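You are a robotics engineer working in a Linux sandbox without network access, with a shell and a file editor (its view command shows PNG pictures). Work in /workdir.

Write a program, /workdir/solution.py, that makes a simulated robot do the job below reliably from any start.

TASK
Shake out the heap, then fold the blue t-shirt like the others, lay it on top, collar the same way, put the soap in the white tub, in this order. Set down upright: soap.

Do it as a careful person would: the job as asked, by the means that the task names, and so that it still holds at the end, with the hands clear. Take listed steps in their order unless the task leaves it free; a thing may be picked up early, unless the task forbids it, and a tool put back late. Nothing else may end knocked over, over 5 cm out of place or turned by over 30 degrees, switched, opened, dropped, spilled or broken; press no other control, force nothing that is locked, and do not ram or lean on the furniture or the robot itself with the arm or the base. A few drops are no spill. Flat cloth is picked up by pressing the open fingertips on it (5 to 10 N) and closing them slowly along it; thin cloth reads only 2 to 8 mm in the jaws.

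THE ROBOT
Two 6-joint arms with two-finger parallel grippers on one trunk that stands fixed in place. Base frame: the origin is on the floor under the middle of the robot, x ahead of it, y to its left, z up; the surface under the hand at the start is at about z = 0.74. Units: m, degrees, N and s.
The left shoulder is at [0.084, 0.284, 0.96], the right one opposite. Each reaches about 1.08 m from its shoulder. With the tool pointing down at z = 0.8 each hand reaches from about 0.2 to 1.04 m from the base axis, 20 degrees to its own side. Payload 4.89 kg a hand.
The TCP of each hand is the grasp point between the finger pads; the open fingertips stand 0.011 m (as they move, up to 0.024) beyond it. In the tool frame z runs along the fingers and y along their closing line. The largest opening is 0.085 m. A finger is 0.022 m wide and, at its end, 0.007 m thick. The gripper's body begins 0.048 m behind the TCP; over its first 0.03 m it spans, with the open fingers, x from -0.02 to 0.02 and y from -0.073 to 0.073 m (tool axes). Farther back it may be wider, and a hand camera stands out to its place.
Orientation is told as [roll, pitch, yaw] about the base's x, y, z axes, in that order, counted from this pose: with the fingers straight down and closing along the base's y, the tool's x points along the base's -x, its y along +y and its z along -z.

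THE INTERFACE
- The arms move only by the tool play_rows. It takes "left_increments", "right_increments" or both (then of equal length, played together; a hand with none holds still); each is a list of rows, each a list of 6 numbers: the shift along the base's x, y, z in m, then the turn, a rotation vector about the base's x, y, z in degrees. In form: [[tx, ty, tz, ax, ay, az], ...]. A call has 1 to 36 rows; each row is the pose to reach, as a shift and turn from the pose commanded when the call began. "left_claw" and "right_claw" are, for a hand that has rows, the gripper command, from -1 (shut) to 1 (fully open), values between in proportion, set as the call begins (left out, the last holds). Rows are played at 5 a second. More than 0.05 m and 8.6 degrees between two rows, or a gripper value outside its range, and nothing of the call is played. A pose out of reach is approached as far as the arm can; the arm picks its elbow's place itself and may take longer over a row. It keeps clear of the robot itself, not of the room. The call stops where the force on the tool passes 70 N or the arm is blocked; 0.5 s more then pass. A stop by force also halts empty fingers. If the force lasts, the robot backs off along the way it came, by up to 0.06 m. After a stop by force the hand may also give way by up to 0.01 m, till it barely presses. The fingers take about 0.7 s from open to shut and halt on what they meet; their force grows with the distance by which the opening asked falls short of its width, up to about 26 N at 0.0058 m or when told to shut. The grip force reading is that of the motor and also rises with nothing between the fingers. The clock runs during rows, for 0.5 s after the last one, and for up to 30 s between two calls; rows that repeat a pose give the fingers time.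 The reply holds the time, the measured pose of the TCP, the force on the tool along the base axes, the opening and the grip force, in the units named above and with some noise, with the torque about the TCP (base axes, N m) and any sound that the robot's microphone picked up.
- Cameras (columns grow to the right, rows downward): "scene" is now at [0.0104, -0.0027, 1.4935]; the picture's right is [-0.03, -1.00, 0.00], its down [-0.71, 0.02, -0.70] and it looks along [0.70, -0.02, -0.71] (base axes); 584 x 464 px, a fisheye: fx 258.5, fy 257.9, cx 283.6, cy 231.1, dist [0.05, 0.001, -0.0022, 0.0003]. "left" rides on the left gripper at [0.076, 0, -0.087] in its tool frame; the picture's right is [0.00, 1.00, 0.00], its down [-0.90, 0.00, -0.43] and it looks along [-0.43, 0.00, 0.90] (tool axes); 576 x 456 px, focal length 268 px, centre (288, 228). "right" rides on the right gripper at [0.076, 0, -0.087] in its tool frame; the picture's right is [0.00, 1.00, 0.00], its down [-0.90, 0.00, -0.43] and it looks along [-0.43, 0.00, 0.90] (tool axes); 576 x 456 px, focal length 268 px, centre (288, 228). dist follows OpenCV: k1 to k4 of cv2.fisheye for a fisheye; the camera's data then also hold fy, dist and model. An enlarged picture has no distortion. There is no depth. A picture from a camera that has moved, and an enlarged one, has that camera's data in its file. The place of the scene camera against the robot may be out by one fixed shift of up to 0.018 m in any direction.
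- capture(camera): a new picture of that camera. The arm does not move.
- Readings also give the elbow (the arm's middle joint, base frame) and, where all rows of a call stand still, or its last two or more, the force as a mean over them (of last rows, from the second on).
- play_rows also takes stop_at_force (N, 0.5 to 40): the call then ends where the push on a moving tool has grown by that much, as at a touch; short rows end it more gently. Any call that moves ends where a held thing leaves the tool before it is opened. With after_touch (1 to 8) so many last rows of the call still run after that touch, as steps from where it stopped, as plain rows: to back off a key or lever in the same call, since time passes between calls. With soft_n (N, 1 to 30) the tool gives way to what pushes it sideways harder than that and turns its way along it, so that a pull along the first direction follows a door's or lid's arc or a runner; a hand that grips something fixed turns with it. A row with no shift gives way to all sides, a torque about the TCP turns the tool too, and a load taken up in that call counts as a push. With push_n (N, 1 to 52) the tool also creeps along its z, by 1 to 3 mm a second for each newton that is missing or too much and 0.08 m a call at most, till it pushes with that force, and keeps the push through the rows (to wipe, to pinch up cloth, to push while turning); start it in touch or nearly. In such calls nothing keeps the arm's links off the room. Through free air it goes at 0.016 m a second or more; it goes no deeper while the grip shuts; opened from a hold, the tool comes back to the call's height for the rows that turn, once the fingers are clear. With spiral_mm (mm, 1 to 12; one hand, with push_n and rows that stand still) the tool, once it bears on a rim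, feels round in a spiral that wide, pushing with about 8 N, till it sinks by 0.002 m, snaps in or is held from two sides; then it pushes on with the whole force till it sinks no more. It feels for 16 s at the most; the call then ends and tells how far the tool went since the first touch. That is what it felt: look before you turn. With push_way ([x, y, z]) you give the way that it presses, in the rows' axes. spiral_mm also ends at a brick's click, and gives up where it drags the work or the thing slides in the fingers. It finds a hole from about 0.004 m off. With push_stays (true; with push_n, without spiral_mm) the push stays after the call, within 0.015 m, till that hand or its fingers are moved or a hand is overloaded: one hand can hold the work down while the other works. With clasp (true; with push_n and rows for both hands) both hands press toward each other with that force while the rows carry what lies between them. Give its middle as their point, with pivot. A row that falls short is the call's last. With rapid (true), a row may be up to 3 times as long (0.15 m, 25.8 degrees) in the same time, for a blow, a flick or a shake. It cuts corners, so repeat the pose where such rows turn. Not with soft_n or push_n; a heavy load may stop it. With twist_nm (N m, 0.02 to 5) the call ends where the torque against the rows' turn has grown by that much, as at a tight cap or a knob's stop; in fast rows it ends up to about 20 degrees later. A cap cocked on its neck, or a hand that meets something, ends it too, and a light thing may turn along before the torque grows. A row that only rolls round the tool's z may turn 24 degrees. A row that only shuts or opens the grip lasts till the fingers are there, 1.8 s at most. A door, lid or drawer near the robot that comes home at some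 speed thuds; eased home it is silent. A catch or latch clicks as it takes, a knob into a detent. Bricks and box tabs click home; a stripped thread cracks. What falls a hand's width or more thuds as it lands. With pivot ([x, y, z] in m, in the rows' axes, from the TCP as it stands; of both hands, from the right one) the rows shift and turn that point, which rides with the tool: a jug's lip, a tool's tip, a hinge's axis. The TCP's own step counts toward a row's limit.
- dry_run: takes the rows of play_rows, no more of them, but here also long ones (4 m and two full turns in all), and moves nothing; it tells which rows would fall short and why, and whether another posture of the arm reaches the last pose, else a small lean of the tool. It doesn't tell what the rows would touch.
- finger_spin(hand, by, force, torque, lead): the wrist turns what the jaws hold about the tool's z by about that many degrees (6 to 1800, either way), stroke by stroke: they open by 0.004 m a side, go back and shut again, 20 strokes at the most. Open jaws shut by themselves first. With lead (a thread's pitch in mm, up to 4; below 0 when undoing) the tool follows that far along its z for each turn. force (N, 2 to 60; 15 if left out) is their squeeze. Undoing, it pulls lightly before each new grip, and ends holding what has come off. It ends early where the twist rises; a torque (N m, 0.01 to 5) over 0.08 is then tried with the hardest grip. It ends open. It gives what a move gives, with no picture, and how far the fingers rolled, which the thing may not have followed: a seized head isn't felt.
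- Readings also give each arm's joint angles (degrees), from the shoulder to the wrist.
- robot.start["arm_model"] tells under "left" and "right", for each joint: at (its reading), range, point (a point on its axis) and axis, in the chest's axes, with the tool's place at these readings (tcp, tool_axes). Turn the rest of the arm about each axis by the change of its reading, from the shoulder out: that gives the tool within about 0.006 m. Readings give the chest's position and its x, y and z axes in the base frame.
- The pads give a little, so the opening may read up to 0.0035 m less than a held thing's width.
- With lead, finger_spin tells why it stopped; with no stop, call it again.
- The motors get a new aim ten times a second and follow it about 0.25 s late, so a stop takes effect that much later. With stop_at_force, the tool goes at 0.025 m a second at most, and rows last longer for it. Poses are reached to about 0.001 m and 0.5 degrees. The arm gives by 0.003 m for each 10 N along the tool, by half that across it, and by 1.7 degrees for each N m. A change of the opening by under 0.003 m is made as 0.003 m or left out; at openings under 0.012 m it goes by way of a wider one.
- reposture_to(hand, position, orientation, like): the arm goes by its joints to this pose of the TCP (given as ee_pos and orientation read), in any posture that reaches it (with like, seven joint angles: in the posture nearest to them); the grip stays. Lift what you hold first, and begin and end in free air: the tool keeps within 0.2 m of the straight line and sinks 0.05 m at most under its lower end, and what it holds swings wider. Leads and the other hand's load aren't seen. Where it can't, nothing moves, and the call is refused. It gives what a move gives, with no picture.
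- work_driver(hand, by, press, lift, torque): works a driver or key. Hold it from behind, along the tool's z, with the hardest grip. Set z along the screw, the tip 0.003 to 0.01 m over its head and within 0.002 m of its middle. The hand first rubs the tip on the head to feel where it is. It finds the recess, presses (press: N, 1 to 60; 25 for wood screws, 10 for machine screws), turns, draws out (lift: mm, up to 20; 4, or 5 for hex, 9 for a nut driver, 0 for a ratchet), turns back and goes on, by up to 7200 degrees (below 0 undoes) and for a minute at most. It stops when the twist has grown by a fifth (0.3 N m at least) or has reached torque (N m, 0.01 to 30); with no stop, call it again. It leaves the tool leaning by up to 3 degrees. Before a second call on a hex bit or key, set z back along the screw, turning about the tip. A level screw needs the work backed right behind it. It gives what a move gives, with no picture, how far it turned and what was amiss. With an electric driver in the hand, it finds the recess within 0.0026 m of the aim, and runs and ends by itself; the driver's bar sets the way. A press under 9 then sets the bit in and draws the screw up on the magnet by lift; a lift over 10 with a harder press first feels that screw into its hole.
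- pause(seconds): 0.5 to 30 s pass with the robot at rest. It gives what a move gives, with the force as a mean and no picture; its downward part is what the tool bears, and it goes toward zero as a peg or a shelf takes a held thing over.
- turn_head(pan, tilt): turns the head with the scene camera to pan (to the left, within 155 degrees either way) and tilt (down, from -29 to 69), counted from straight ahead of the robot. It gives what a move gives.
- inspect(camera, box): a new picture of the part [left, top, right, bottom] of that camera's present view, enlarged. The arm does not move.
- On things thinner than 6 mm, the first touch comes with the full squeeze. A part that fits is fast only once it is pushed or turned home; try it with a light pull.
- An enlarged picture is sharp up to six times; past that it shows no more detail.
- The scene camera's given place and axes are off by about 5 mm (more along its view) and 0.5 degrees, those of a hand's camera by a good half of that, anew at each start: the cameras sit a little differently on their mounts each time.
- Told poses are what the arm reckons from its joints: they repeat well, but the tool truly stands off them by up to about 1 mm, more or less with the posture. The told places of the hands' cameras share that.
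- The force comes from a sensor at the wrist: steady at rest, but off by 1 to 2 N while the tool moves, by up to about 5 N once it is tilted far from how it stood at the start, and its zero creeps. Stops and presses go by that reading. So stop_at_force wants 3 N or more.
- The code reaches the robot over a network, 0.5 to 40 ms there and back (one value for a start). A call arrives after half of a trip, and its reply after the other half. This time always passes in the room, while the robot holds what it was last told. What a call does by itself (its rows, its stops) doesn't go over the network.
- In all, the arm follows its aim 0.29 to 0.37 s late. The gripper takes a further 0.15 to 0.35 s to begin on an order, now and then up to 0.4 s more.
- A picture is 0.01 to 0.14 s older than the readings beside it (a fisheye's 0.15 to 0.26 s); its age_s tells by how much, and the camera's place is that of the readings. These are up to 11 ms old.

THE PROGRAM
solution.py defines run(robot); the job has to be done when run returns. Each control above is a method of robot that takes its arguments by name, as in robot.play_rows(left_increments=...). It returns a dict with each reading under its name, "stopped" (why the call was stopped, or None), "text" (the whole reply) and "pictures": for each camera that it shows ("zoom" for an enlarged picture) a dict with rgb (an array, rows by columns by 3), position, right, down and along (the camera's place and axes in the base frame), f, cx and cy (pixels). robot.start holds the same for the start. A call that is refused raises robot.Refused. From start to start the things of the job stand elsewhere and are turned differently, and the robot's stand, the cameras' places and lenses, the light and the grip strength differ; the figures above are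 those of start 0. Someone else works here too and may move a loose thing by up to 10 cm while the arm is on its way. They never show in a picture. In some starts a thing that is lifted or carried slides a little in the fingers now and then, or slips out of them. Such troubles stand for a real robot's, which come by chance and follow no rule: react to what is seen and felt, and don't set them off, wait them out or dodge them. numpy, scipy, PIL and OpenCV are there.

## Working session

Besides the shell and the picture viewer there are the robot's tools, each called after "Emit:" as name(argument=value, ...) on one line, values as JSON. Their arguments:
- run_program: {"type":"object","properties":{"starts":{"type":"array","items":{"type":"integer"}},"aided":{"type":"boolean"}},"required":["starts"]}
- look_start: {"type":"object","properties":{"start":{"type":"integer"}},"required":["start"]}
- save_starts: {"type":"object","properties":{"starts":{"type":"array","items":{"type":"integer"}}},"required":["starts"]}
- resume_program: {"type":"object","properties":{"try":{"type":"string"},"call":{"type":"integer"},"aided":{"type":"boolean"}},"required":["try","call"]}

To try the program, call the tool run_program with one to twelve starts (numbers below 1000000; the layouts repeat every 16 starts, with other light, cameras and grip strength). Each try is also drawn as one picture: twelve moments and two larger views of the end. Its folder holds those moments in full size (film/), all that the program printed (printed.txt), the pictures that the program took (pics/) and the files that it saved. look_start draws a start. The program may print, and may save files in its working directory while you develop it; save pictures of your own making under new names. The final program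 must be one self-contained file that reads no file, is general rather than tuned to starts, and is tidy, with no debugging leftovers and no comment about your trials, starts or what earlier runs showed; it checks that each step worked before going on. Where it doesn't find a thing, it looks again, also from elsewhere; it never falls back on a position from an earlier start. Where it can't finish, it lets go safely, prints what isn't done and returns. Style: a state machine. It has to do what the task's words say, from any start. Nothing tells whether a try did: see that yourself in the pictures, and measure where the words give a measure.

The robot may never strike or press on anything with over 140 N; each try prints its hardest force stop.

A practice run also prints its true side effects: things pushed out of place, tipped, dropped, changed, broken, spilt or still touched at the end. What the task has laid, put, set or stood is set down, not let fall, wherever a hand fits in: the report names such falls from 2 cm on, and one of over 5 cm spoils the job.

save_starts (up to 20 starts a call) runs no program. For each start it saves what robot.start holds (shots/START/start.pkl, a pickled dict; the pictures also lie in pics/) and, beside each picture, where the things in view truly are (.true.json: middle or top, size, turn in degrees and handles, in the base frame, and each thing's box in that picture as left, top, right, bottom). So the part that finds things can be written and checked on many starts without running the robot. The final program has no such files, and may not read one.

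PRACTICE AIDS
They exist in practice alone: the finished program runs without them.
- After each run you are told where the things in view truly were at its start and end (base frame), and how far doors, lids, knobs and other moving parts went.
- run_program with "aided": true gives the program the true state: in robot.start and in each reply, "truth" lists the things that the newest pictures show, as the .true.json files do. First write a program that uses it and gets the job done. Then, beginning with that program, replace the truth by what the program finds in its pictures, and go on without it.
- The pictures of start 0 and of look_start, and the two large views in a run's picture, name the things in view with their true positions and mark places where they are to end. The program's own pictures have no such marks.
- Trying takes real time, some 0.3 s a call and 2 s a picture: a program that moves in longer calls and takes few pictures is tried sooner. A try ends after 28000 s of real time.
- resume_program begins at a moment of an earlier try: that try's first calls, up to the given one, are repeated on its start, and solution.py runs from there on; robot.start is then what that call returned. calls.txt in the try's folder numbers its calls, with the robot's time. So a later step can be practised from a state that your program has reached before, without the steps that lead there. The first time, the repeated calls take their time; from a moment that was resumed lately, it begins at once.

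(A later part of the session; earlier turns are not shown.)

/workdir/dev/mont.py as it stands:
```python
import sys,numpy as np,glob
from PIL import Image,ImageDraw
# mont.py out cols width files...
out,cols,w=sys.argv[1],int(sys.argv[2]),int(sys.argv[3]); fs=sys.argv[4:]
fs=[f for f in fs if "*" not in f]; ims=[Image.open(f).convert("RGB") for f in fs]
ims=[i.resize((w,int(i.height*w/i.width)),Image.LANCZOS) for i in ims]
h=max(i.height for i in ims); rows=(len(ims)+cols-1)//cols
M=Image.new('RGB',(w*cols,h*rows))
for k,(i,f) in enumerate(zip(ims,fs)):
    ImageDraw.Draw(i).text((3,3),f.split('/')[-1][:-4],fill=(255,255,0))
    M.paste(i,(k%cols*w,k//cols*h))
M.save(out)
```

Emit:
run_program(starts=[48,49,50,51,52,53,54,55,57,59,60,63])

```text
start 48: the program ran to its end; ended at 351 s after 179 calls; force stops 0; side effects: none; picture: runs/031_start48/film.png
truly, at the start (base frame, m): blue t-shirt middle [0.615, 0.13, 0.775], its own corners (two of the hem, then the upper outer ends) [[0.534, 0.135, 0.742], [0.61, 0.153, 0.741], [0.632, 0.032, 0.741], [0.554, 0.203, 0.743]], the middle of its top edge [0.706, 0.077, 0.741], 17% lying open; soap middle [0.763, 0.48, 0.772], turned 121.0 degrees; wash tub top [0.56, -0.245, 0.744], turned -102.0 degrees; white tub middle [0.56, -0.245, 0.777], turned -102.0 degrees; folded red t-shirt middle [0.514, 0.503, 0.775], turned -87.0 degrees; folded white t-shirt middle [0.524, 0.507, 0.754], turned -88.0 degrees; small dish middle [0.763, 0.48, 0.745], turned 126.0 degrees; t-shirt tray middle [0.518, 0.504, 0.746], turned -88.0 degrees
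truly, at the end (base frame, m): blue t-shirt middle [0.502, 0.501, 0.799], its own corners (two of the hem, then the upper outer ends) [[0.624, 0.517, 0.801], [0.626, 0.423, 0.799], [0.499, 0.4, 0.796], [0.428, 0.563, 0.82]], the middle of its top edge [0.625, 0.511, 0.803], 28% lying open; soap middle [0.554, -0.247, 0.772], turned 121.0 degrees; wash tub top [0.56, -0.245, 0.744], turned -102.0 degrees; folded red t-shirt middle [0.514, 0.503, 0.775], turned -87.0 degrees

start 49: the program ran to its end; ended at 617 s after 279 calls; force stops 0; side effects: none; picture: runs/031_start49/film.png
truly, at the start (base frame, m): blue t-shirt middle [0.597, 0.06, 0.775], its own corners (two of the hem, then the upper outer ends) [[0.678, 0.055, 0.742], [0.602, 0.037, 0.741], [0.58, 0.158, 0.741], [0.658, -0.013, 0.743]], the middle of its top edge [0.506, 0.113, 0.741], 17% lying open; soap middle [0.771, 0.432, 0.772], turned 93.0 degrees; wash tub top [0.531, -0.328, 0.744], turned -110.0 degrees; white tub middle [0.531, -0.328, 0.777], turned -110.0 degrees; folded red t-shirt middle [0.542, 0.426, 0.775], turned -85.0 degrees; folded white t-shirt middle [0.552, 0.432, 0.754], turned -87.0 degrees; t-shirt tray middle [0.546, 0.427, 0.746], turned -86.0 degrees; small dish middle [0.771, 0.432, 0.745], turned 98.0 degrees
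truly, at the end (base frame, m): blue t-shirt middle [0.643, 0.047, 0.744], its own corners (two of the hem, then the upper outer ends) [[0.51, 0.31, 0.762], [0.834, 0.279, 0.746], [0.834, -0.117, 0.742], [0.373, -0.025, 0.752]], the middle of its top edge [0.62, -0.164, 0.742], 93% lying open; soap middle [0.771, 0.432, 0.772], turned 93.0 degrees; wash tub top [0.531, -0.328, 0.744], turned -110.0 degrees; green shorts middle [0.527, 0.917, 0.777], its own corners (two of the hem, then the upper outer ends) [[0.475, 0.926, 0.745], [0.48, 0.809, 0.745], [0.588, 0.794, 0.747], [0.615, 0.944, 0.747]], the middle of its top edge [0.543, 0.839, 0.745], 18% lying open

start 50: the program ran to its end; ended at 569 s after 260 calls; force stops 0; side effects: none; picture: runs/031_start50/film.png
truly, at the start (base frame, m): blue t-shirt middle [0.697, 0.01, 0.775], its own corners (two of the hem, then the upper outer ends) [[0.778, 0.005, 0.742], [0.702, -0.013, 0.741], [0.68, 0.108, 0.741], [0.758, -0.063, 0.743]], the middle of its top edge [0.606, 0.063, 0.741], 17% lying open; soap middle [0.881, 0.311, 0.772], turned -59.0 degrees; wash tub top [0.641, -0.374, 0.744], turned -101.0 degrees; folded red t-shirt middle [0.632, 0.371, 0.775], turned -84.0 degrees; folded white t-shirt middle [0.642, 0.378, 0.754], turned -86.0 degrees; white tub middle [0.641, -0.374, 0.777], turned -101.0 degrees; t-shirt tray middle [0.636, 0.372, 0.746], turned -85.0 degrees
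truly, at the end (base frame, m): blue t-shirt middle [0.676, 0.013, 0.746], its own corners (two of the hem, then the upper outer ends) [[0.922, 0.051, 0.755], [0.923, -0.152, 0.755], [0.531, -0.211, 0.747], [0.534, 0.085, 0.753]], the middle of its top edge [0.458, 0.05, 0.742], 78% lying open; soap middle [0.881, 0.311, 0.772], turned -59.0 degrees; wash tub top [0.64, -0.381, 0.744], turned -100.0 degrees; green shorts middle [0.627, 0.867, 0.777], its own corners (two of the hem, then the upper outer ends) [[0.575, 0.876, 0.745], [0.58, 0.759, 0.745], [0.688, 0.744, 0.747], [0.715, 0.894, 0.747]], the middle of its top edge [0.643, 0.789, 0.745], 18% lying open

start 51: the program ran to its end; ended at 62 s after 73 calls; force stops 0; side effects: none; picture: runs/031_start51/film.png
truly, at the start (base frame, m): blue t-shirt middle [0.747, 0.11, 0.775], its own corners (two of the hem, then the upper outer ends) [[0.828, 0.105, 0.742], [0.752, 0.087, 0.741], [0.73, 0.208, 0.741], [0.808, 0.037, 0.743]], the middle of its top edge [0.656, 0.163, 0.741], 17% lying open; soap middle [0.932, 0.432, 0.772], turned 0.0 degrees; wash tub top [0.748, -0.309, 0.744], turned -84.0 degrees; folded red t-shirt middle [0.682, 0.527, 0.775], turned -91.0 degrees; folded white t-shirt middle [0.689, 0.528, 0.754], turned -93.0 degrees; t-shirt tray middle [0.686, 0.528, 0.746], turned -92.0 degrees; white tub middle [0.748, -0.309, 0.777], turned -84.0 degrees
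truly, at the end (base frame, m): blue t-shirt middle [0.747, 0.11, 0.775], its own corners (two of the hem, then the upper outer ends) [[0.828, 0.105, 0.742], [0.752, 0.087, 0.741], [0.73, 0.208, 0.741], [0.808, 0.037, 0.743]], the middle of its top edge [0.656, 0.163, 0.741], 17% lying open; soap middle [0.932, 0.432, 0.772], turned 0.0 degrees; wash tub top [0.748, -0.309, 0.744], turned -84.0 degrees

start 52: the program ran to its end; ended at 609 s after 281 calls; force stops 0; side effects: none; picture: runs/031_start52/film.png
truly, at the start (base frame, m): blue t-shirt middle [0.747, 0.01, 0.775], its own corners (two of the hem, then the upper outer ends) [[0.828, 0.006, 0.742], [0.752, -0.013, 0.741], [0.73, 0.108, 0.741], [0.808, -0.063, 0.743]], the middle of its top edge [0.656, 0.063, 0.741], 17% lying open; soap middle [0.943, 0.281, 0.772], turned 53.0 degrees; wash tub top [0.706, -0.359, 0.744], turned -68.0 degrees; white tub middle [0.706, -0.359, 0.777], turned -68.0 degrees
truly, at the end (base frame, m): blue t-shirt middle [0.745, 0.011, 0.744], its own corners (two of the hem, then the upper outer ends) [[0.937, 0.161, 0.769], [0.937, -0.131, 0.767], [0.619, -0.189, 0.759], [0.596, 0.184, 0.754]], the middle of its top edge [0.53, 0.004, 0.742], 84% lying open; soap middle [0.943, 0.281, 0.772], turned 53.0 degrees; wash tub top [0.707, -0.363, 0.744], turned -68.0 degrees

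start 53: the program ran to its end; ended at 554 s after 265 calls; force stops 0; side effects: none; picture: runs/031_start53/film.png
truly, at the start (base frame, m): blue t-shirt middle [0.715, -0.02, 0.775], its own corners (two of the hem, then the upper outer ends) [[0.634, -0.015, 0.742], [0.71, 0.003, 0.741], [0.732, -0.118, 0.741], [0.654, 0.053, 0.743]], the middle of its top edge [0.806, -0.073, 0.741], 17% lying open; soap middle [0.887, 0.316, 0.772], turned 84.0 degrees; wash tub top [0.636, -0.45, 0.744], turned -80.0 degrees; white tub middle [0.636, -0.45, 0.777], turned -80.0 degrees
truly, at the end (base frame, m): blue t-shirt middle [0.697, -0.005, 0.747], its own corners (two of the hem, then the upper outer ends) [[0.956, 0.056, 0.748], [0.941, -0.145, 0.749], [0.534, -0.159, 0.741], [0.647, 0.145, 0.743]], the middle of its top edge [0.48, 0.026, 0.742], 72% lying open; soap middle [0.887, 0.316, 0.772], turned 84.0 degrees; wash tub top [0.636, -0.45, 0.744], turned -80.0 degrees; green shorts middle [0.627, 0.817, 0.777], its own corners (two of the hem, then the upper outer ends) [[0.575, 0.826, 0.745], [0.58, 0.709, 0.745], [0.688, 0.694, 0.747], [0.715, 0.844, 0.747]], the middle of its top edge [0.643, 0.739, 0.745], 18% lying open; red tub middle [0.626, 0.808, 0.777], turned -90.0 degrees

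start 54: the program ran to its end; ended at 639 s after 295 calls; force stops 0; side effects: none; picture: runs/031_start54/film.png
truly, at the start (base frame, m): blue t-shirt middle [0.647, 0.11, 0.775], its own corners (two of the hem, then the upper outer ends) [[0.728, 0.105, 0.742], [0.652, 0.087, 0.741], [0.63, 0.208, 0.741], [0.708, 0.037, 0.743]], the middle of its top edge [0.556, 0.163, 0.741], 17% lying open; soap middle [0.813, 0.352, 0.772], turned 90.0 degrees; wash tub top [0.571, -0.243, 0.744], turned -73.0 degrees; folded red t-shirt middle [0.576, 0.508, 0.775], turned -83.0 degrees; folded white t-shirt middle [0.586, 0.516, 0.754], turned -85.0 degrees; small dish middle [0.813, 0.352, 0.745], turned 95.0 degrees; t-shirt tray middle [0.58, 0.509, 0.746], turned -84.0 degrees; white tub middle [0.571, -0.243, 0.777], turned -73.0 degrees
truly, at the end (base frame, m): blue t-shirt middle [0.648, 0.119, 0.745], its own corners (two of the hem, then the upper outer ends) [[0.876, 0.24, 0.781], [0.887, -0.041, 0.751], [0.505, -0.051, 0.76], [0.526, 0.314, 0.744]], the middle of its top edge [0.43, 0.132, 0.742], 88% lying open; soap middle [0.813, 0.352, 0.772], turned 90.0 degrees; wash tub top [0.572, -0.248, 0.744], turned -73.0 degrees; folded red t-shirt middle [0.576, 0.508, 0.775], turned -83.0 degrees

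start 55: the program ran to its end; ended at 521 s after 261 calls; force stops 0; side effects: none; picture: runs/031_start55/film.png
truly, at the start (base frame, m): blue t-shirt middle [0.615, 0.18, 0.775], its own corners (two of the hem, then the upper outer ends) [[0.534, 0.185, 0.742], [0.61, 0.203, 0.741], [0.632, 0.082, 0.741], [0.554, 0.253, 0.743]], the middle of its top edge [0.706, 0.127, 0.741], 17% lying open; soap middle [0.783, 0.413, 0.772], turned 127.0 degrees; wash tub top [0.576, -0.235, 0.744], turned -109.0 degrees; white tub middle [0.576, -0.235, 0.777], turned -109.0 degrees; folded red t-shirt middle [0.523, 0.544, 0.775], turned -87.0 degrees; folded white t-shirt middle [0.532, 0.549, 0.754], turned -88.0 degrees; t-shirt tray middle [0.527, 0.545, 0.746], turned -88.0 degrees; small dish middle [0.783, 0.413, 0.745], turned 132.0 degrees
truly, at the end (base frame, m): blue t-shirt middle [0.58, 0.132, 0.747], its own corners (two of the hem, then the upper outer ends) [[0.823, 0.181, 0.772], [0.831, 0.066, 0.757], [0.434, 0.12, 0.751], [0.456, 0.174, 0.772]], the middle of its top edge [0.361, 0.145, 0.742], 57% lying open; soap middle [0.783, 0.413, 0.772], turned 127.0 degrees; wash tub top [0.574, -0.24, 0.744], turned -109.0 degrees; folded red t-shirt middle [0.523, 0.544, 0.775], turned -87.0 degrees; folded white t-shirt middle [0.532, 0.549, 0.754], turned -88.0 degrees

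start 57: the program ran to its end; ended at 297 s after 146 calls; force stops 0; side effects: none; picture: runs/031_start57/film.png
truly, at the start (base frame, m): blue t-shirt middle [0.697, 0.06, 0.775], its own corners (two of the hem, then the upper outer ends) [[0.778, 0.055, 0.742], [0.702, 0.037, 0.741], [0.68, 0.158, 0.741], [0.758, -0.013, 0.743]], the middle of its top edge [0.606, 0.113, 0.741], 17% lying open; soap middle [0.881, 0.373, 0.772], turned -109.0 degrees; wash tub top [0.604, -0.302, 0.744], turned -81.0 degrees; white tub middle [0.604, -0.302, 0.777], turned -81.0 degrees; folded red t-shirt middle [0.628, 0.426, 0.775], turned -93.0 degrees; folded white t-shirt middle [0.634, 0.425, 0.754], turned -94.0 degrees; t-shirt tray middle [0.632, 0.426, 0.746], turned -94.0 degrees; small dish middle [0.881, 0.373, 0.745], turned -104.0 degrees
truly, at the end (base frame, m): blue t-shirt middle [0.622, 0.44, 0.798], its own corners (two of the hem, then the upper outer ends) [[0.741, 0.467, 0.796], [0.728, 0.366, 0.804], [0.61, 0.337, 0.803], [0.624, 0.522, 0.795]], the middle of its top edge [0.746, 0.451, 0.788], 28% lying open; soap middle [0.6, -0.304, 0.772], turned -108.0 degrees; wash tub top [0.604, -0.302, 0.744], turned -81.0 degrees

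start 59: the program ran to its end; ended at 591 s after 283 calls; force stops 0; side effects: none; picture: runs/031_start59/film.png
truly, at the start (base frame, m): blue t-shirt middle [0.615, 0.18, 0.775], its own corners (two of the hem, then the upper outer ends) [[0.534, 0.185, 0.742], [0.61, 0.203, 0.741], [0.632, 0.082, 0.741], [0.554, 0.253, 0.743]], the middle of its top edge [0.706, 0.127, 0.741], 17% lying open; soap middle [0.781, 0.559, 0.772], turned 149.0 degrees; wash tub top [0.541, -0.208, 0.744], turned -74.0 degrees; white tub middle [0.541, -0.208, 0.777], turned -74.0 degrees; folded red t-shirt middle [0.535, 0.6, 0.775], turned -91.0 degrees; folded white t-shirt middle [0.542, 0.601, 0.754], turned -93.0 degrees; t-shirt tray middle [0.54, 0.601, 0.746], turned -92.0 degrees; small dish middle [0.781, 0.559, 0.745], turned 154.0 degrees
truly, at the end (base frame, m): blue t-shirt middle [0.593, 0.23, 0.748], its own corners (two of the hem, then the upper outer ends) [[0.793, 0.276, 0.746], [0.798, 0.179, 0.75], [0.429, 0.207, 0.741], [0.461, 0.249, 0.788]], the middle of its top edge [0.404, 0.199, 0.748], 66% lying open; soap middle [0.781, 0.559, 0.772], turned 149.0 degrees; wash tub top [0.541, -0.208, 0.744], turned -74.0 degrees; folded red t-shirt middle [0.528, 0.604, 0.775], turned -93.0 degrees; folded white t-shirt middle [0.534, 0.603, 0.754], turned -94.0 degrees; t-shirt tray middle [0.532, 0.605, 0.746], turned -93.0 degrees

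start 60: the program ran to its end; ended at 611 s after 280 calls; force stops 0; side effects: none; picture: runs/031_start60/film.png
truly, at the start (base frame, m): blue t-shirt middle [0.765, 0.13, 0.775], its own corners (two of the hem, then the upper outer ends) [[0.684, 0.135, 0.742], [0.76, 0.153, 0.741], [0.782, 0.032, 0.741], [0.704, 0.203, 0.743]], the middle of its top edge [0.856, 0.077, 0.741], 17% lying open; soap middle [0.901, 0.401, 0.772], turned 85.0 degrees; wash tub top [0.731, -0.302, 0.744], turned -83.0 degrees; folded red t-shirt middle [0.672, 0.564, 0.775], turned -84.0 degrees; folded white t-shirt middle [0.682, 0.571, 0.754], turned -86.0 degrees; t-shirt tray middle [0.676, 0.565, 0.746], turned -85.0 degrees; white tub middle [0.731, -0.302, 0.777], turned -83.0 degrees; small dish middle [0.901, 0.401, 0.745], turned 90.0 degrees
truly, at the end (base frame, m): blue t-shirt middle [0.749, 0.126, 0.743], its own corners (two of the hem, then the upper outer ends) [[0.991, 0.279, 0.768], [1.002, -0.035, 0.758], [0.622, -0.129, 0.745], [0.616, 0.322, 0.76]], the middle of its top edge [0.531, 0.125, 0.742], 94% lying open; soap middle [0.901, 0.401, 0.772], turned 85.0 degrees; wash tub top [0.731, -0.302, 0.744], turned -83.0 degrees

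start 63: the program ran to its end; ended at 638 s after 282 calls; force stops 0; side effects: none; picture: runs/031_start63/film.png
truly, at the start (base frame, m): blue t-shirt middle [0.747, 0.01, 0.775], its own corners (two of the hem, then the upper outer ends) [[0.828, 0.006, 0.742], [0.752, -0.013, 0.741], [0.73, 0.108, 0.741], [0.808, -0.063, 0.743]], the middle of its top edge [0.656, 0.063, 0.741], 17% lying open; soap middle [0.926, 0.257, 0.772], turned 105.0 degrees; wash tub top [0.689, -0.361, 0.744], turned -88.0 degrees; white tub middle [0.689, -0.361, 0.777], turned -88.0 degrees; folded red t-shirt middle [0.681, 0.445, 0.775], turned -95.0 degrees; folded white t-shirt middle [0.687, 0.442, 0.754], turned -97.0 degrees; t-shirt tray middle [0.685, 0.445, 0.746], turned -96.0 degrees; small dish middle [0.926, 0.257, 0.745], turned 110.0 degrees
truly, at the end (base frame, m): blue t-shirt middle [0.794, 0.057, 0.751], its own corners (two of the hem, then the upper outer ends) [[0.583, 0.067, 0.752], [0.533, 0.083, 0.742], [0.808, -0.006, 0.744], [0.911, 0.073, 0.777]], the middle of its top edge [0.933, 0.099, 0.774], 44% lying open; soap middle [0.926, 0.257, 0.772], turned 105.0 degrees; wash tub top [0.689, -0.361, 0.744], turned -88.0 degrees
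```

```bash
cd /workdir; cat > dev/summ.py <<'E'
import sys,glob,re
for d in sorted(glob.glob(f'/workdir/runs/{sys.argv[1]}_start*'),key=lambda s:int(s.split('start')[1])):
    if len(sys.argv)>2 and d.split('start')[1] not in sys.argv[2:]: continue
    out=[]
    for l in open(d+'/log.txt'):
        l=l.rstrip()
        if l.startswith('STATE'):
            w=l.split(); n=w[2] if w[1]=='spread' else w[1]
            if not n.startswith(('check','examine','survey')): out.append(n)
        elif l.startswith('PIC'): out.append('['+l.split()[1][1:3]+']') if 'side_' not in l and 'pileside' not in l else None
        elif l.startswith(('  #','  lane','  gap','SPAN','PACKET','  no shirt')): pass
        else: out.append('<'+l[:110]+'>')
    print('==',d.split('start')[1],' '.join(out))
E
python3 dev/summ.py 031
```

```text
== 48 [01] draw [02] open [03] draw [04] draw [05] open <spread: a move ended early: out of reach> [06] draw [07] draw [08] open [09] hem [10] fold_side [11] fold_side [12] fold_side <fold_side: a hand does not hold the cloth> [13] fold_half [14] stack [15] move_soap <END real 2510>
== 49 [01] draw [02] open [03] open [04] side [05] side [06] draw [07] open [08] draw [09] open [10] side [11] draw [12] draw [13] open [14] open [15] open [16] draw [17] open [18] hem [19] fold_side [20] [21] hem [22] smooth [23] side <Not done: shake out the heap, fold the shirt, lay it on the pile, put the soap in the tub> <END real 4598>
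== 50 [01] draw [02] open [03] open [04] side [05] side [06] draw [07] open [08] draw [09] open [10] open [11] hem [12] smooth [13] smooth [14] smooth [15] side [16] side [17] side [18] open [19] open [20] hem [21] fold_side [22] fold_side <Not done: fold the shirt, lay it on the pile, put the soap in the tub> <END real 4349>
== 51 <survey: the pile or the white tub is not in view> <survey: the pile or the white tub is not in view> <survey: the pile or the white tub is not in view> <survey: the pile or the white tub is not in view> <survey: the pile or the white tub is not in view> <survey: the pile or the white tub is not in view> <survey: the pile or the white tub is not in view> <survey: the pile or the white tub is not in view> <Not done: shake out the heap, fold the shirt, lay it on the pile, put the soap in the tub> <END real 105>
== 52 [01] draw [02] open [03] open [04] side [05] open [06] open [07] open [08] side [09] side [10] hem [11] open [12] open [13] hem [14] hem [15] smooth [16] smooth [17] side [18] open [19] open [20] hem [21] open [22] hem <Not done: shake out the heap, fold the shirt, lay it on the pile, put the soap in the tub> <END real 4706>
== 53 [01] draw [02] open [03] open [04] open [05] hem [06] smooth [07] fold_side [08] fold_side [09] fold_half [10] stack [11] <The shirt does not lie neatly on the pile: size> retrieve [13] open [14] hem [15] fold_side [16] fold_side [17] fold_half [18] stack [19] <The shirt does not lie neatly on the pile: size> retrieve [21] open [22] open [23] hem [24] fold_side <Not done: fold the shirt, lay it on the pile, put the soap in the tub> <END real 4309>
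== 54 [01] draw [02] open [03] open [04] open [05] side [06] open [07] open [08] open [09] open [10] side [11] open [12] open [13] side [14] open [15] draw [16] draw [17] open [18] open [19] open [20] open [21] hem [22] hem <Not done: shake out the heap, fold the shirt, lay it on the pile, put the soap in the tub> <END real 4525>
== 55 [01] draw [02] open [03] open [04] open [05] hem [06] fold_side [07] fold_side [08] fold_side [09] fold_side [10] [11] draw [12] draw [13] open <spread: a move ended early: out of reach> [14] draw [15] draw [16] open [17] open [18] hem [19] open [20] hem [21] hem [22] fold_side [23] fold_side <Not done: fold the shirt, lay it on the pile, put the soap in the tub> <END real 3897>
== 57 [01] draw [02] open [03] open [04] draw [05] open [06] hem [07] fold_side [08] fold_side [09] fold_half [10] stack [11] move_soap <END real 2328>
== 59 [01] draw [02] open [03] draw [04] open [05] side [06] hem [07] fold_side [08] fold_side [09] fold_half <fold_half: a move ended early: out of reach> [10] [11] [12] open [13] open <spread: a hand does not hold the cloth> [14] draw [15] draw [16] open [17] open [18] hem [19] hem [20] side [21] open [22] hem [23] side [24] hem <Not done: shake out the heap, fold the shirt, lay it on the pile, put the soap in the tub> <END real 4413>
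== 60 [01] draw [02] open [03] open [04] open [05] hem [06] fold_side [07] fold_side [08] fold_half [09] <The fold is not neat: collar to the side> [10] open [11] open [12] open [13] open [14] draw [15] draw [16] open [17] open [18] open [19] side [20] draw [21] open [22] hem [23] smooth <Not done: shake out the heap, fold the shirt, lay it on the pile, put the soap in the tub> <END real 4517>
== 63 [01] draw [02] open [03] open [04] side [05] open [06] draw [07] draw [08] open [09] open [10] open [11] draw [12] open [13] side [14] open [15] draw [16] draw [17] draw [18] retrieve [19] open [20] open [21] open [22] draw <Not done: shake out the heap, fold the shirt, lay it on the pile, put the soap in the tub> <END real 5004>
```

```bash
cd /workdir; grep -h PACKET runs/031_start*/log.txt; python3 dev/mont.py dev/v/m.png 4 480 runs/031_start48/v1[4-6]*.png runs/031_start57/v1[0-2]*.png runs/031_start53/v1[0-2]*.png runs/031_start53/v1[89]*.png runs/031_start53/v20*.png
```

```text
PACKET size [0.222 0.204] model [0.233 0.21 ] out 0.008 fill 0.985 sun [0.137 0.013] offset [ 0.103 -0.382] turn -2.8
PACKET size [0.23  0.224] model [0.233 0.21 ] out 0.012 fill 0.972 sun [0.138 0.011] offset [-0.    -0.002] turn -1.4
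PACKET size [0.234 0.221] model [0.235 0.212] out 0.007 fill 0.980 sun [ 0.145 -0.001] offset [-0.025 -0.404] turn -6.1
PACKET size [0.242 0.232] model [0.235 0.212] out 0.008 fill 0.981 sun [ 0.145 -0.001] offset [-0.001 -0.007] turn -0.6
PACKET size [0.234 0.227] model [0.235 0.212] out 0.005 fill 0.972 sun [0.155 0.001] offset [-0.063 -0.413] turn -11.4
PACKET size [0.238 0.243] model [0.235 0.212] out 0.005 fill 0.976 sun [0.149 0.002] offset [-0.002 -0.001] turn 1.0
PACKET size [0.23  0.211] model [0.233 0.21 ] out 0.005 fill 0.970 sun [0.137 0.013] offset [ 0.035 -0.365] turn 3.3
PACKET size [0.241 0.222] model [0.233 0.21 ] out 0.011 fill 0.966 sun [0.146 0.013] offset [-0.001  0.007] turn -1.1
PACKET size [0.236 0.195] model [0.232 0.189] out 0.013 fill 0.973 sun [0.143 0.019] offset [ 0.027 -0.463] turn -5.5
```

View /workdir/dev/v/m.png

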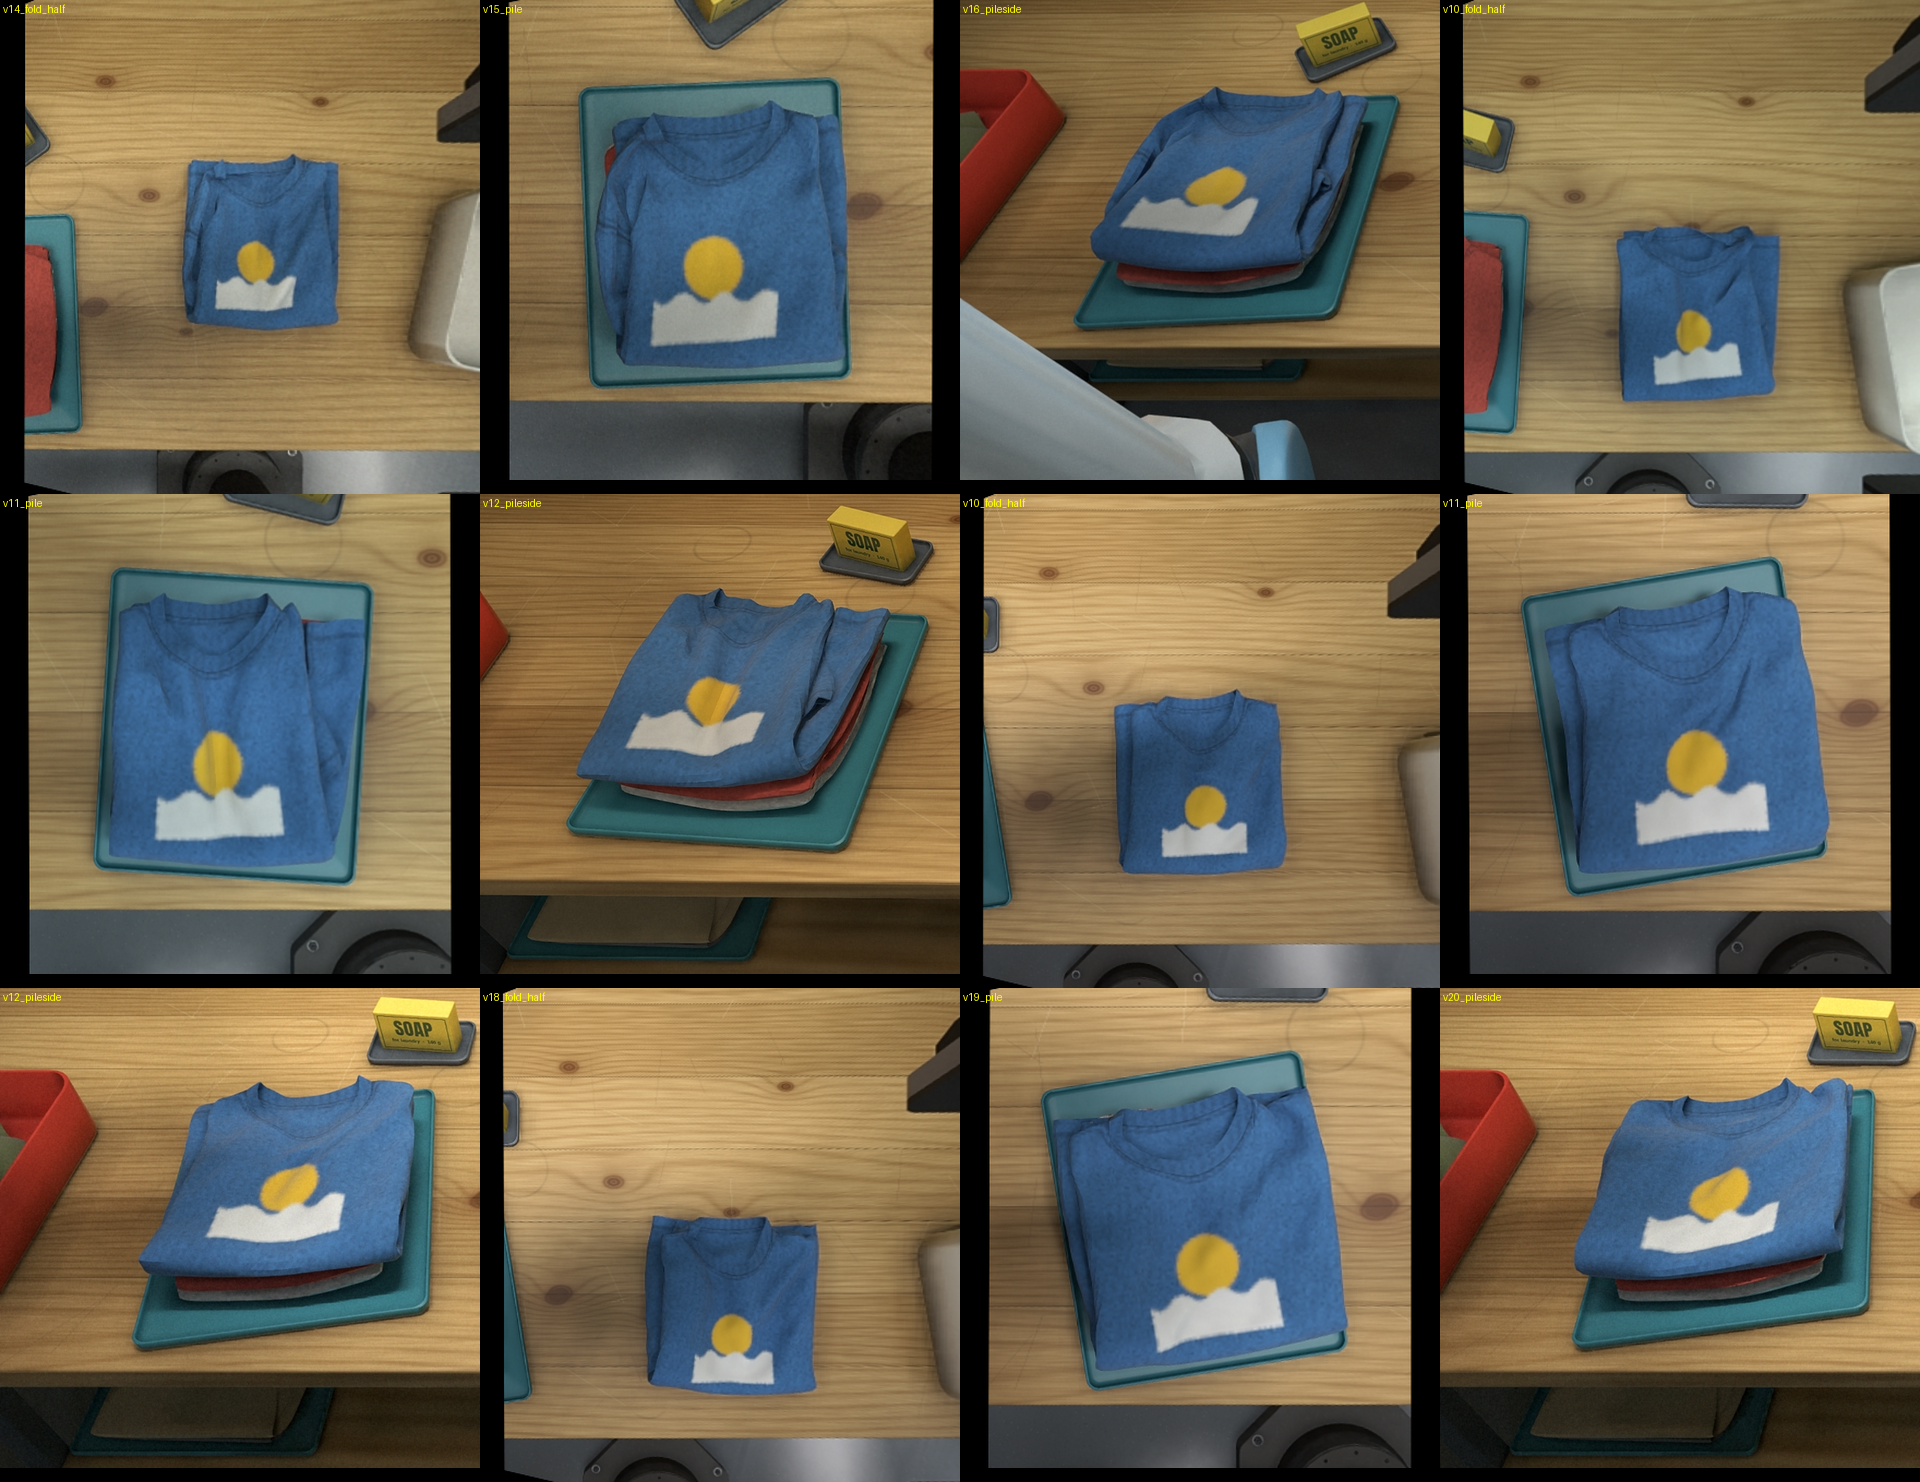

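```bash
cd /workdir; python3 dev/mont.py dev/v/a.png 8 245 runs/031_start49/v*.png runs/031_start50/v*.png;  python3 dev/mont.py dev/v/b.png 8 245 runs/031_start52/v*.png runs/031_start54/v*.png
```

```text
(no output)
```

View /workdir/dev/v/a.png

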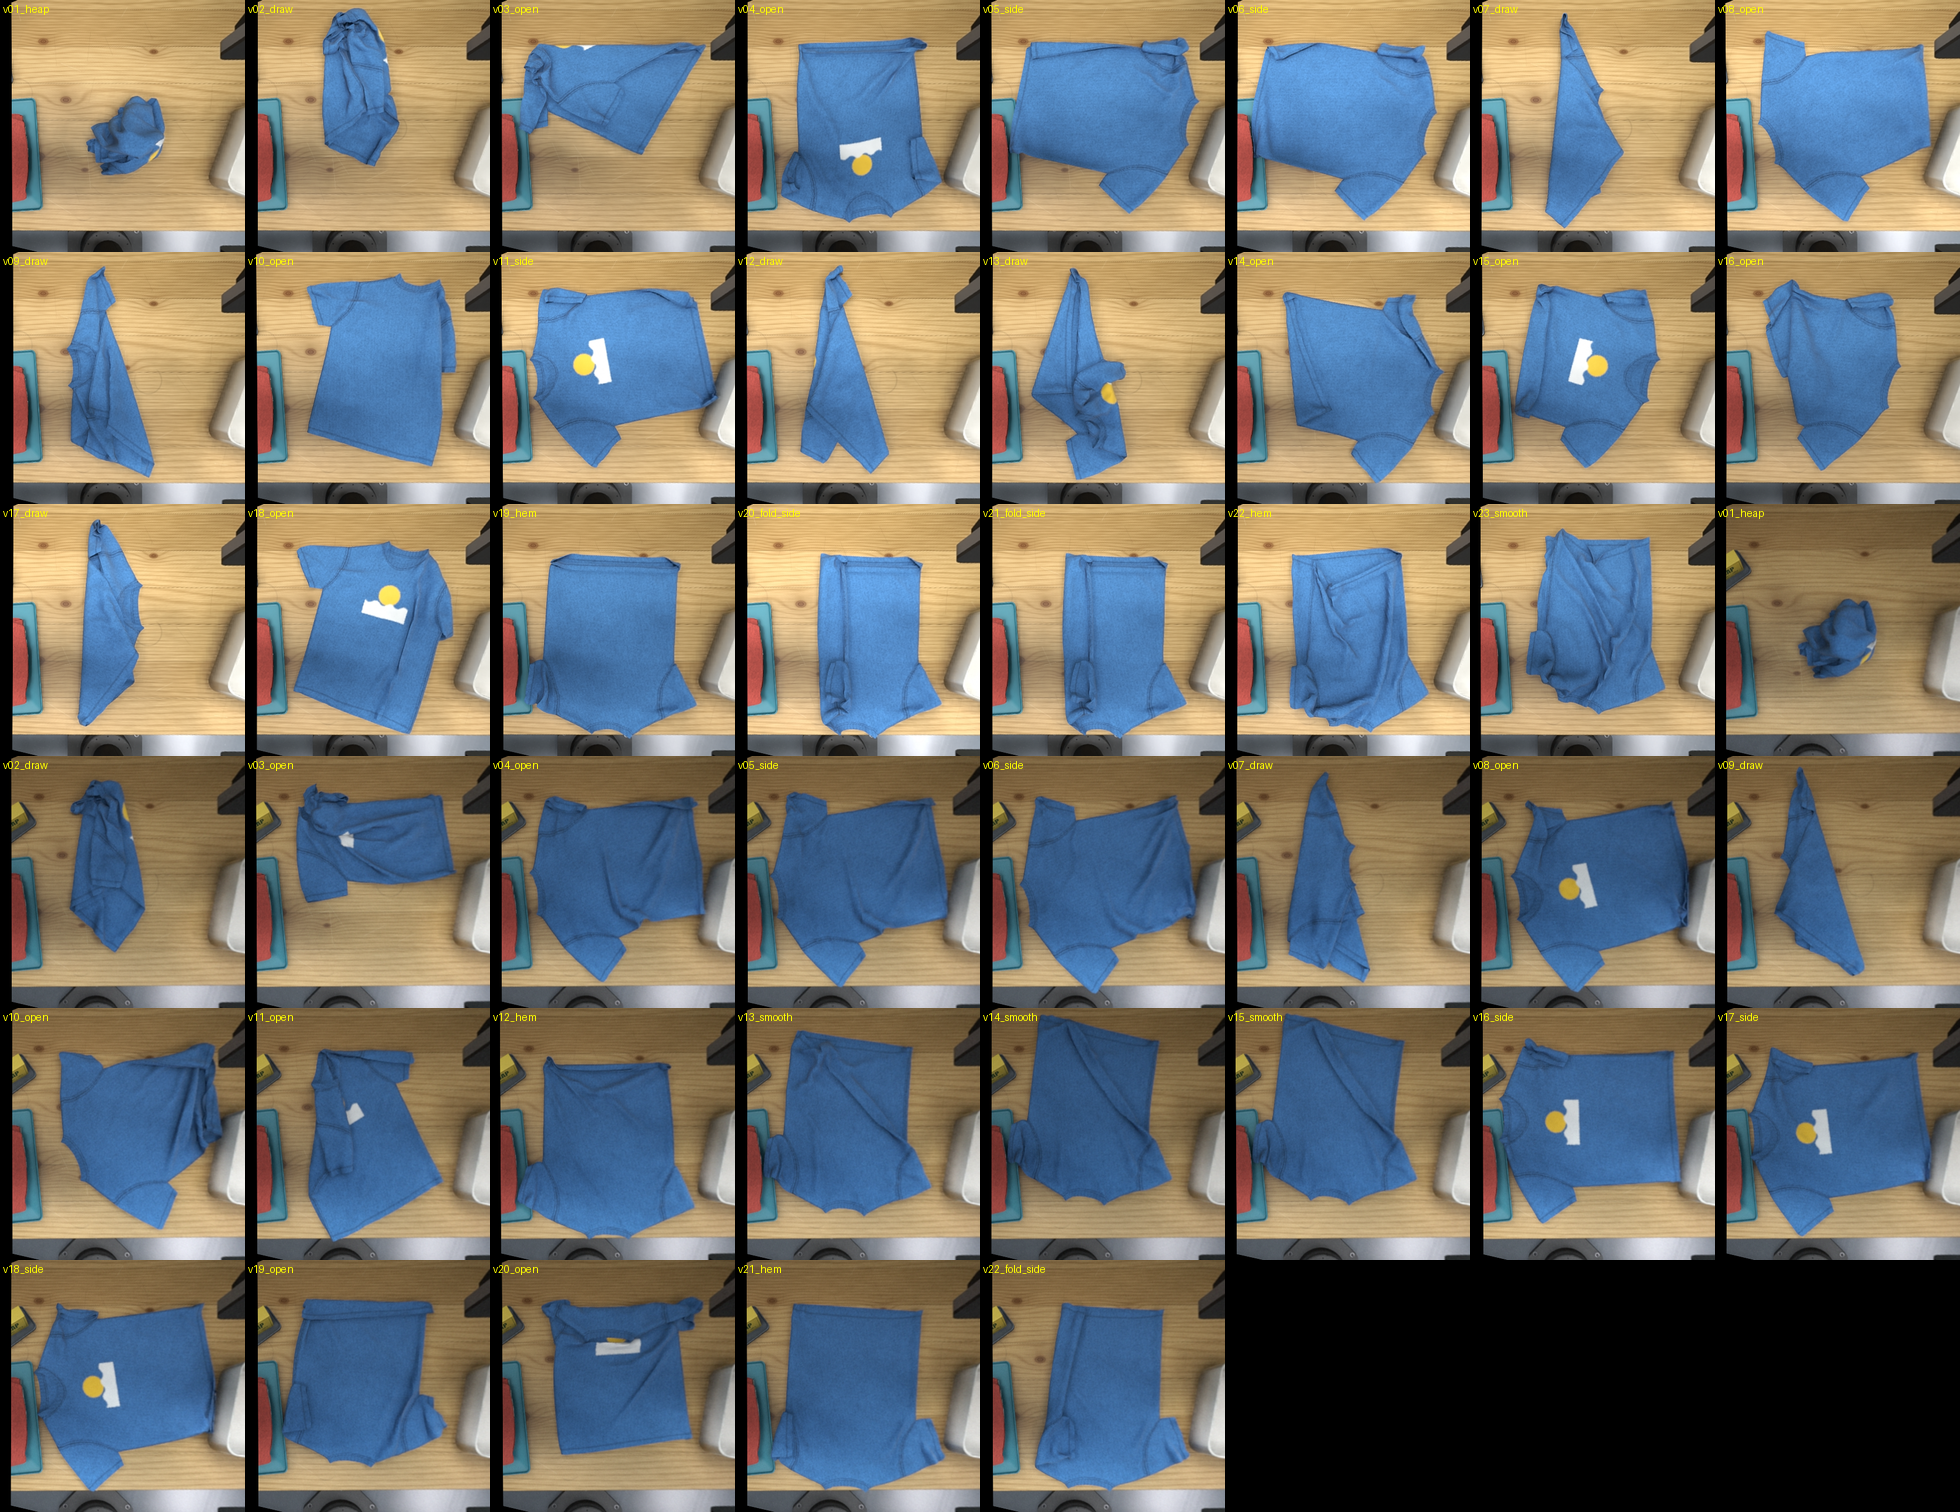

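View /workdir/dev/v/b.png

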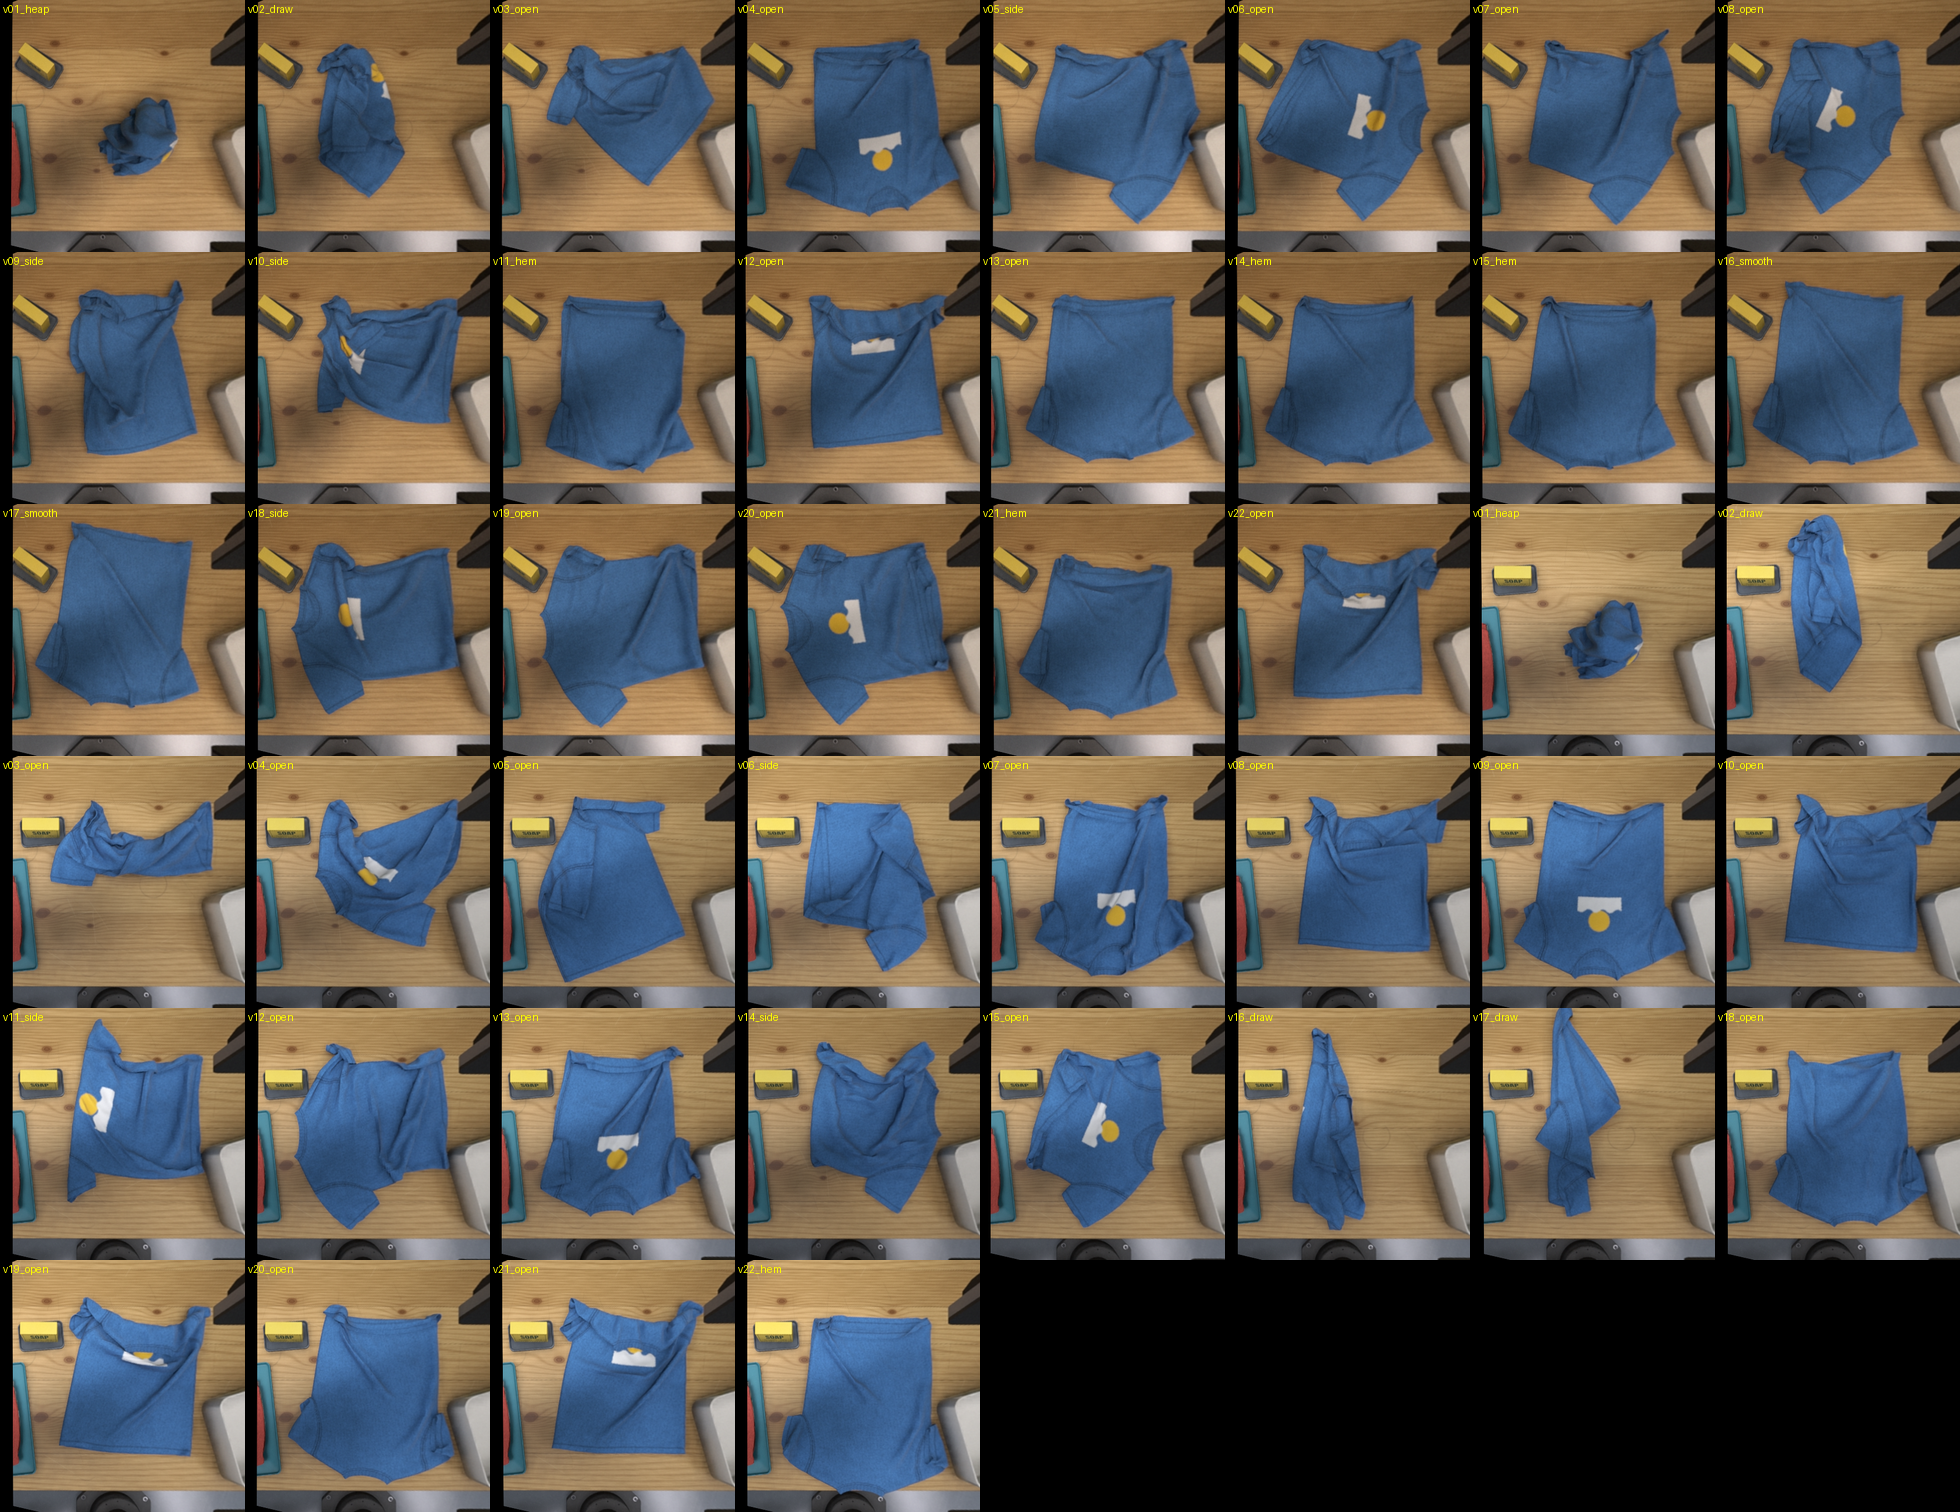

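```bash
cd /workdir; python3 dev/mont.py dev/v/a.png 8 245 runs/031_start55/v*.png runs/031_start59/v*.png;  python3 dev/mont.py dev/v/b.png 8 245 runs/031_start60/v*.png runs/031_start63/v*.png
```

```text
(no output)
```

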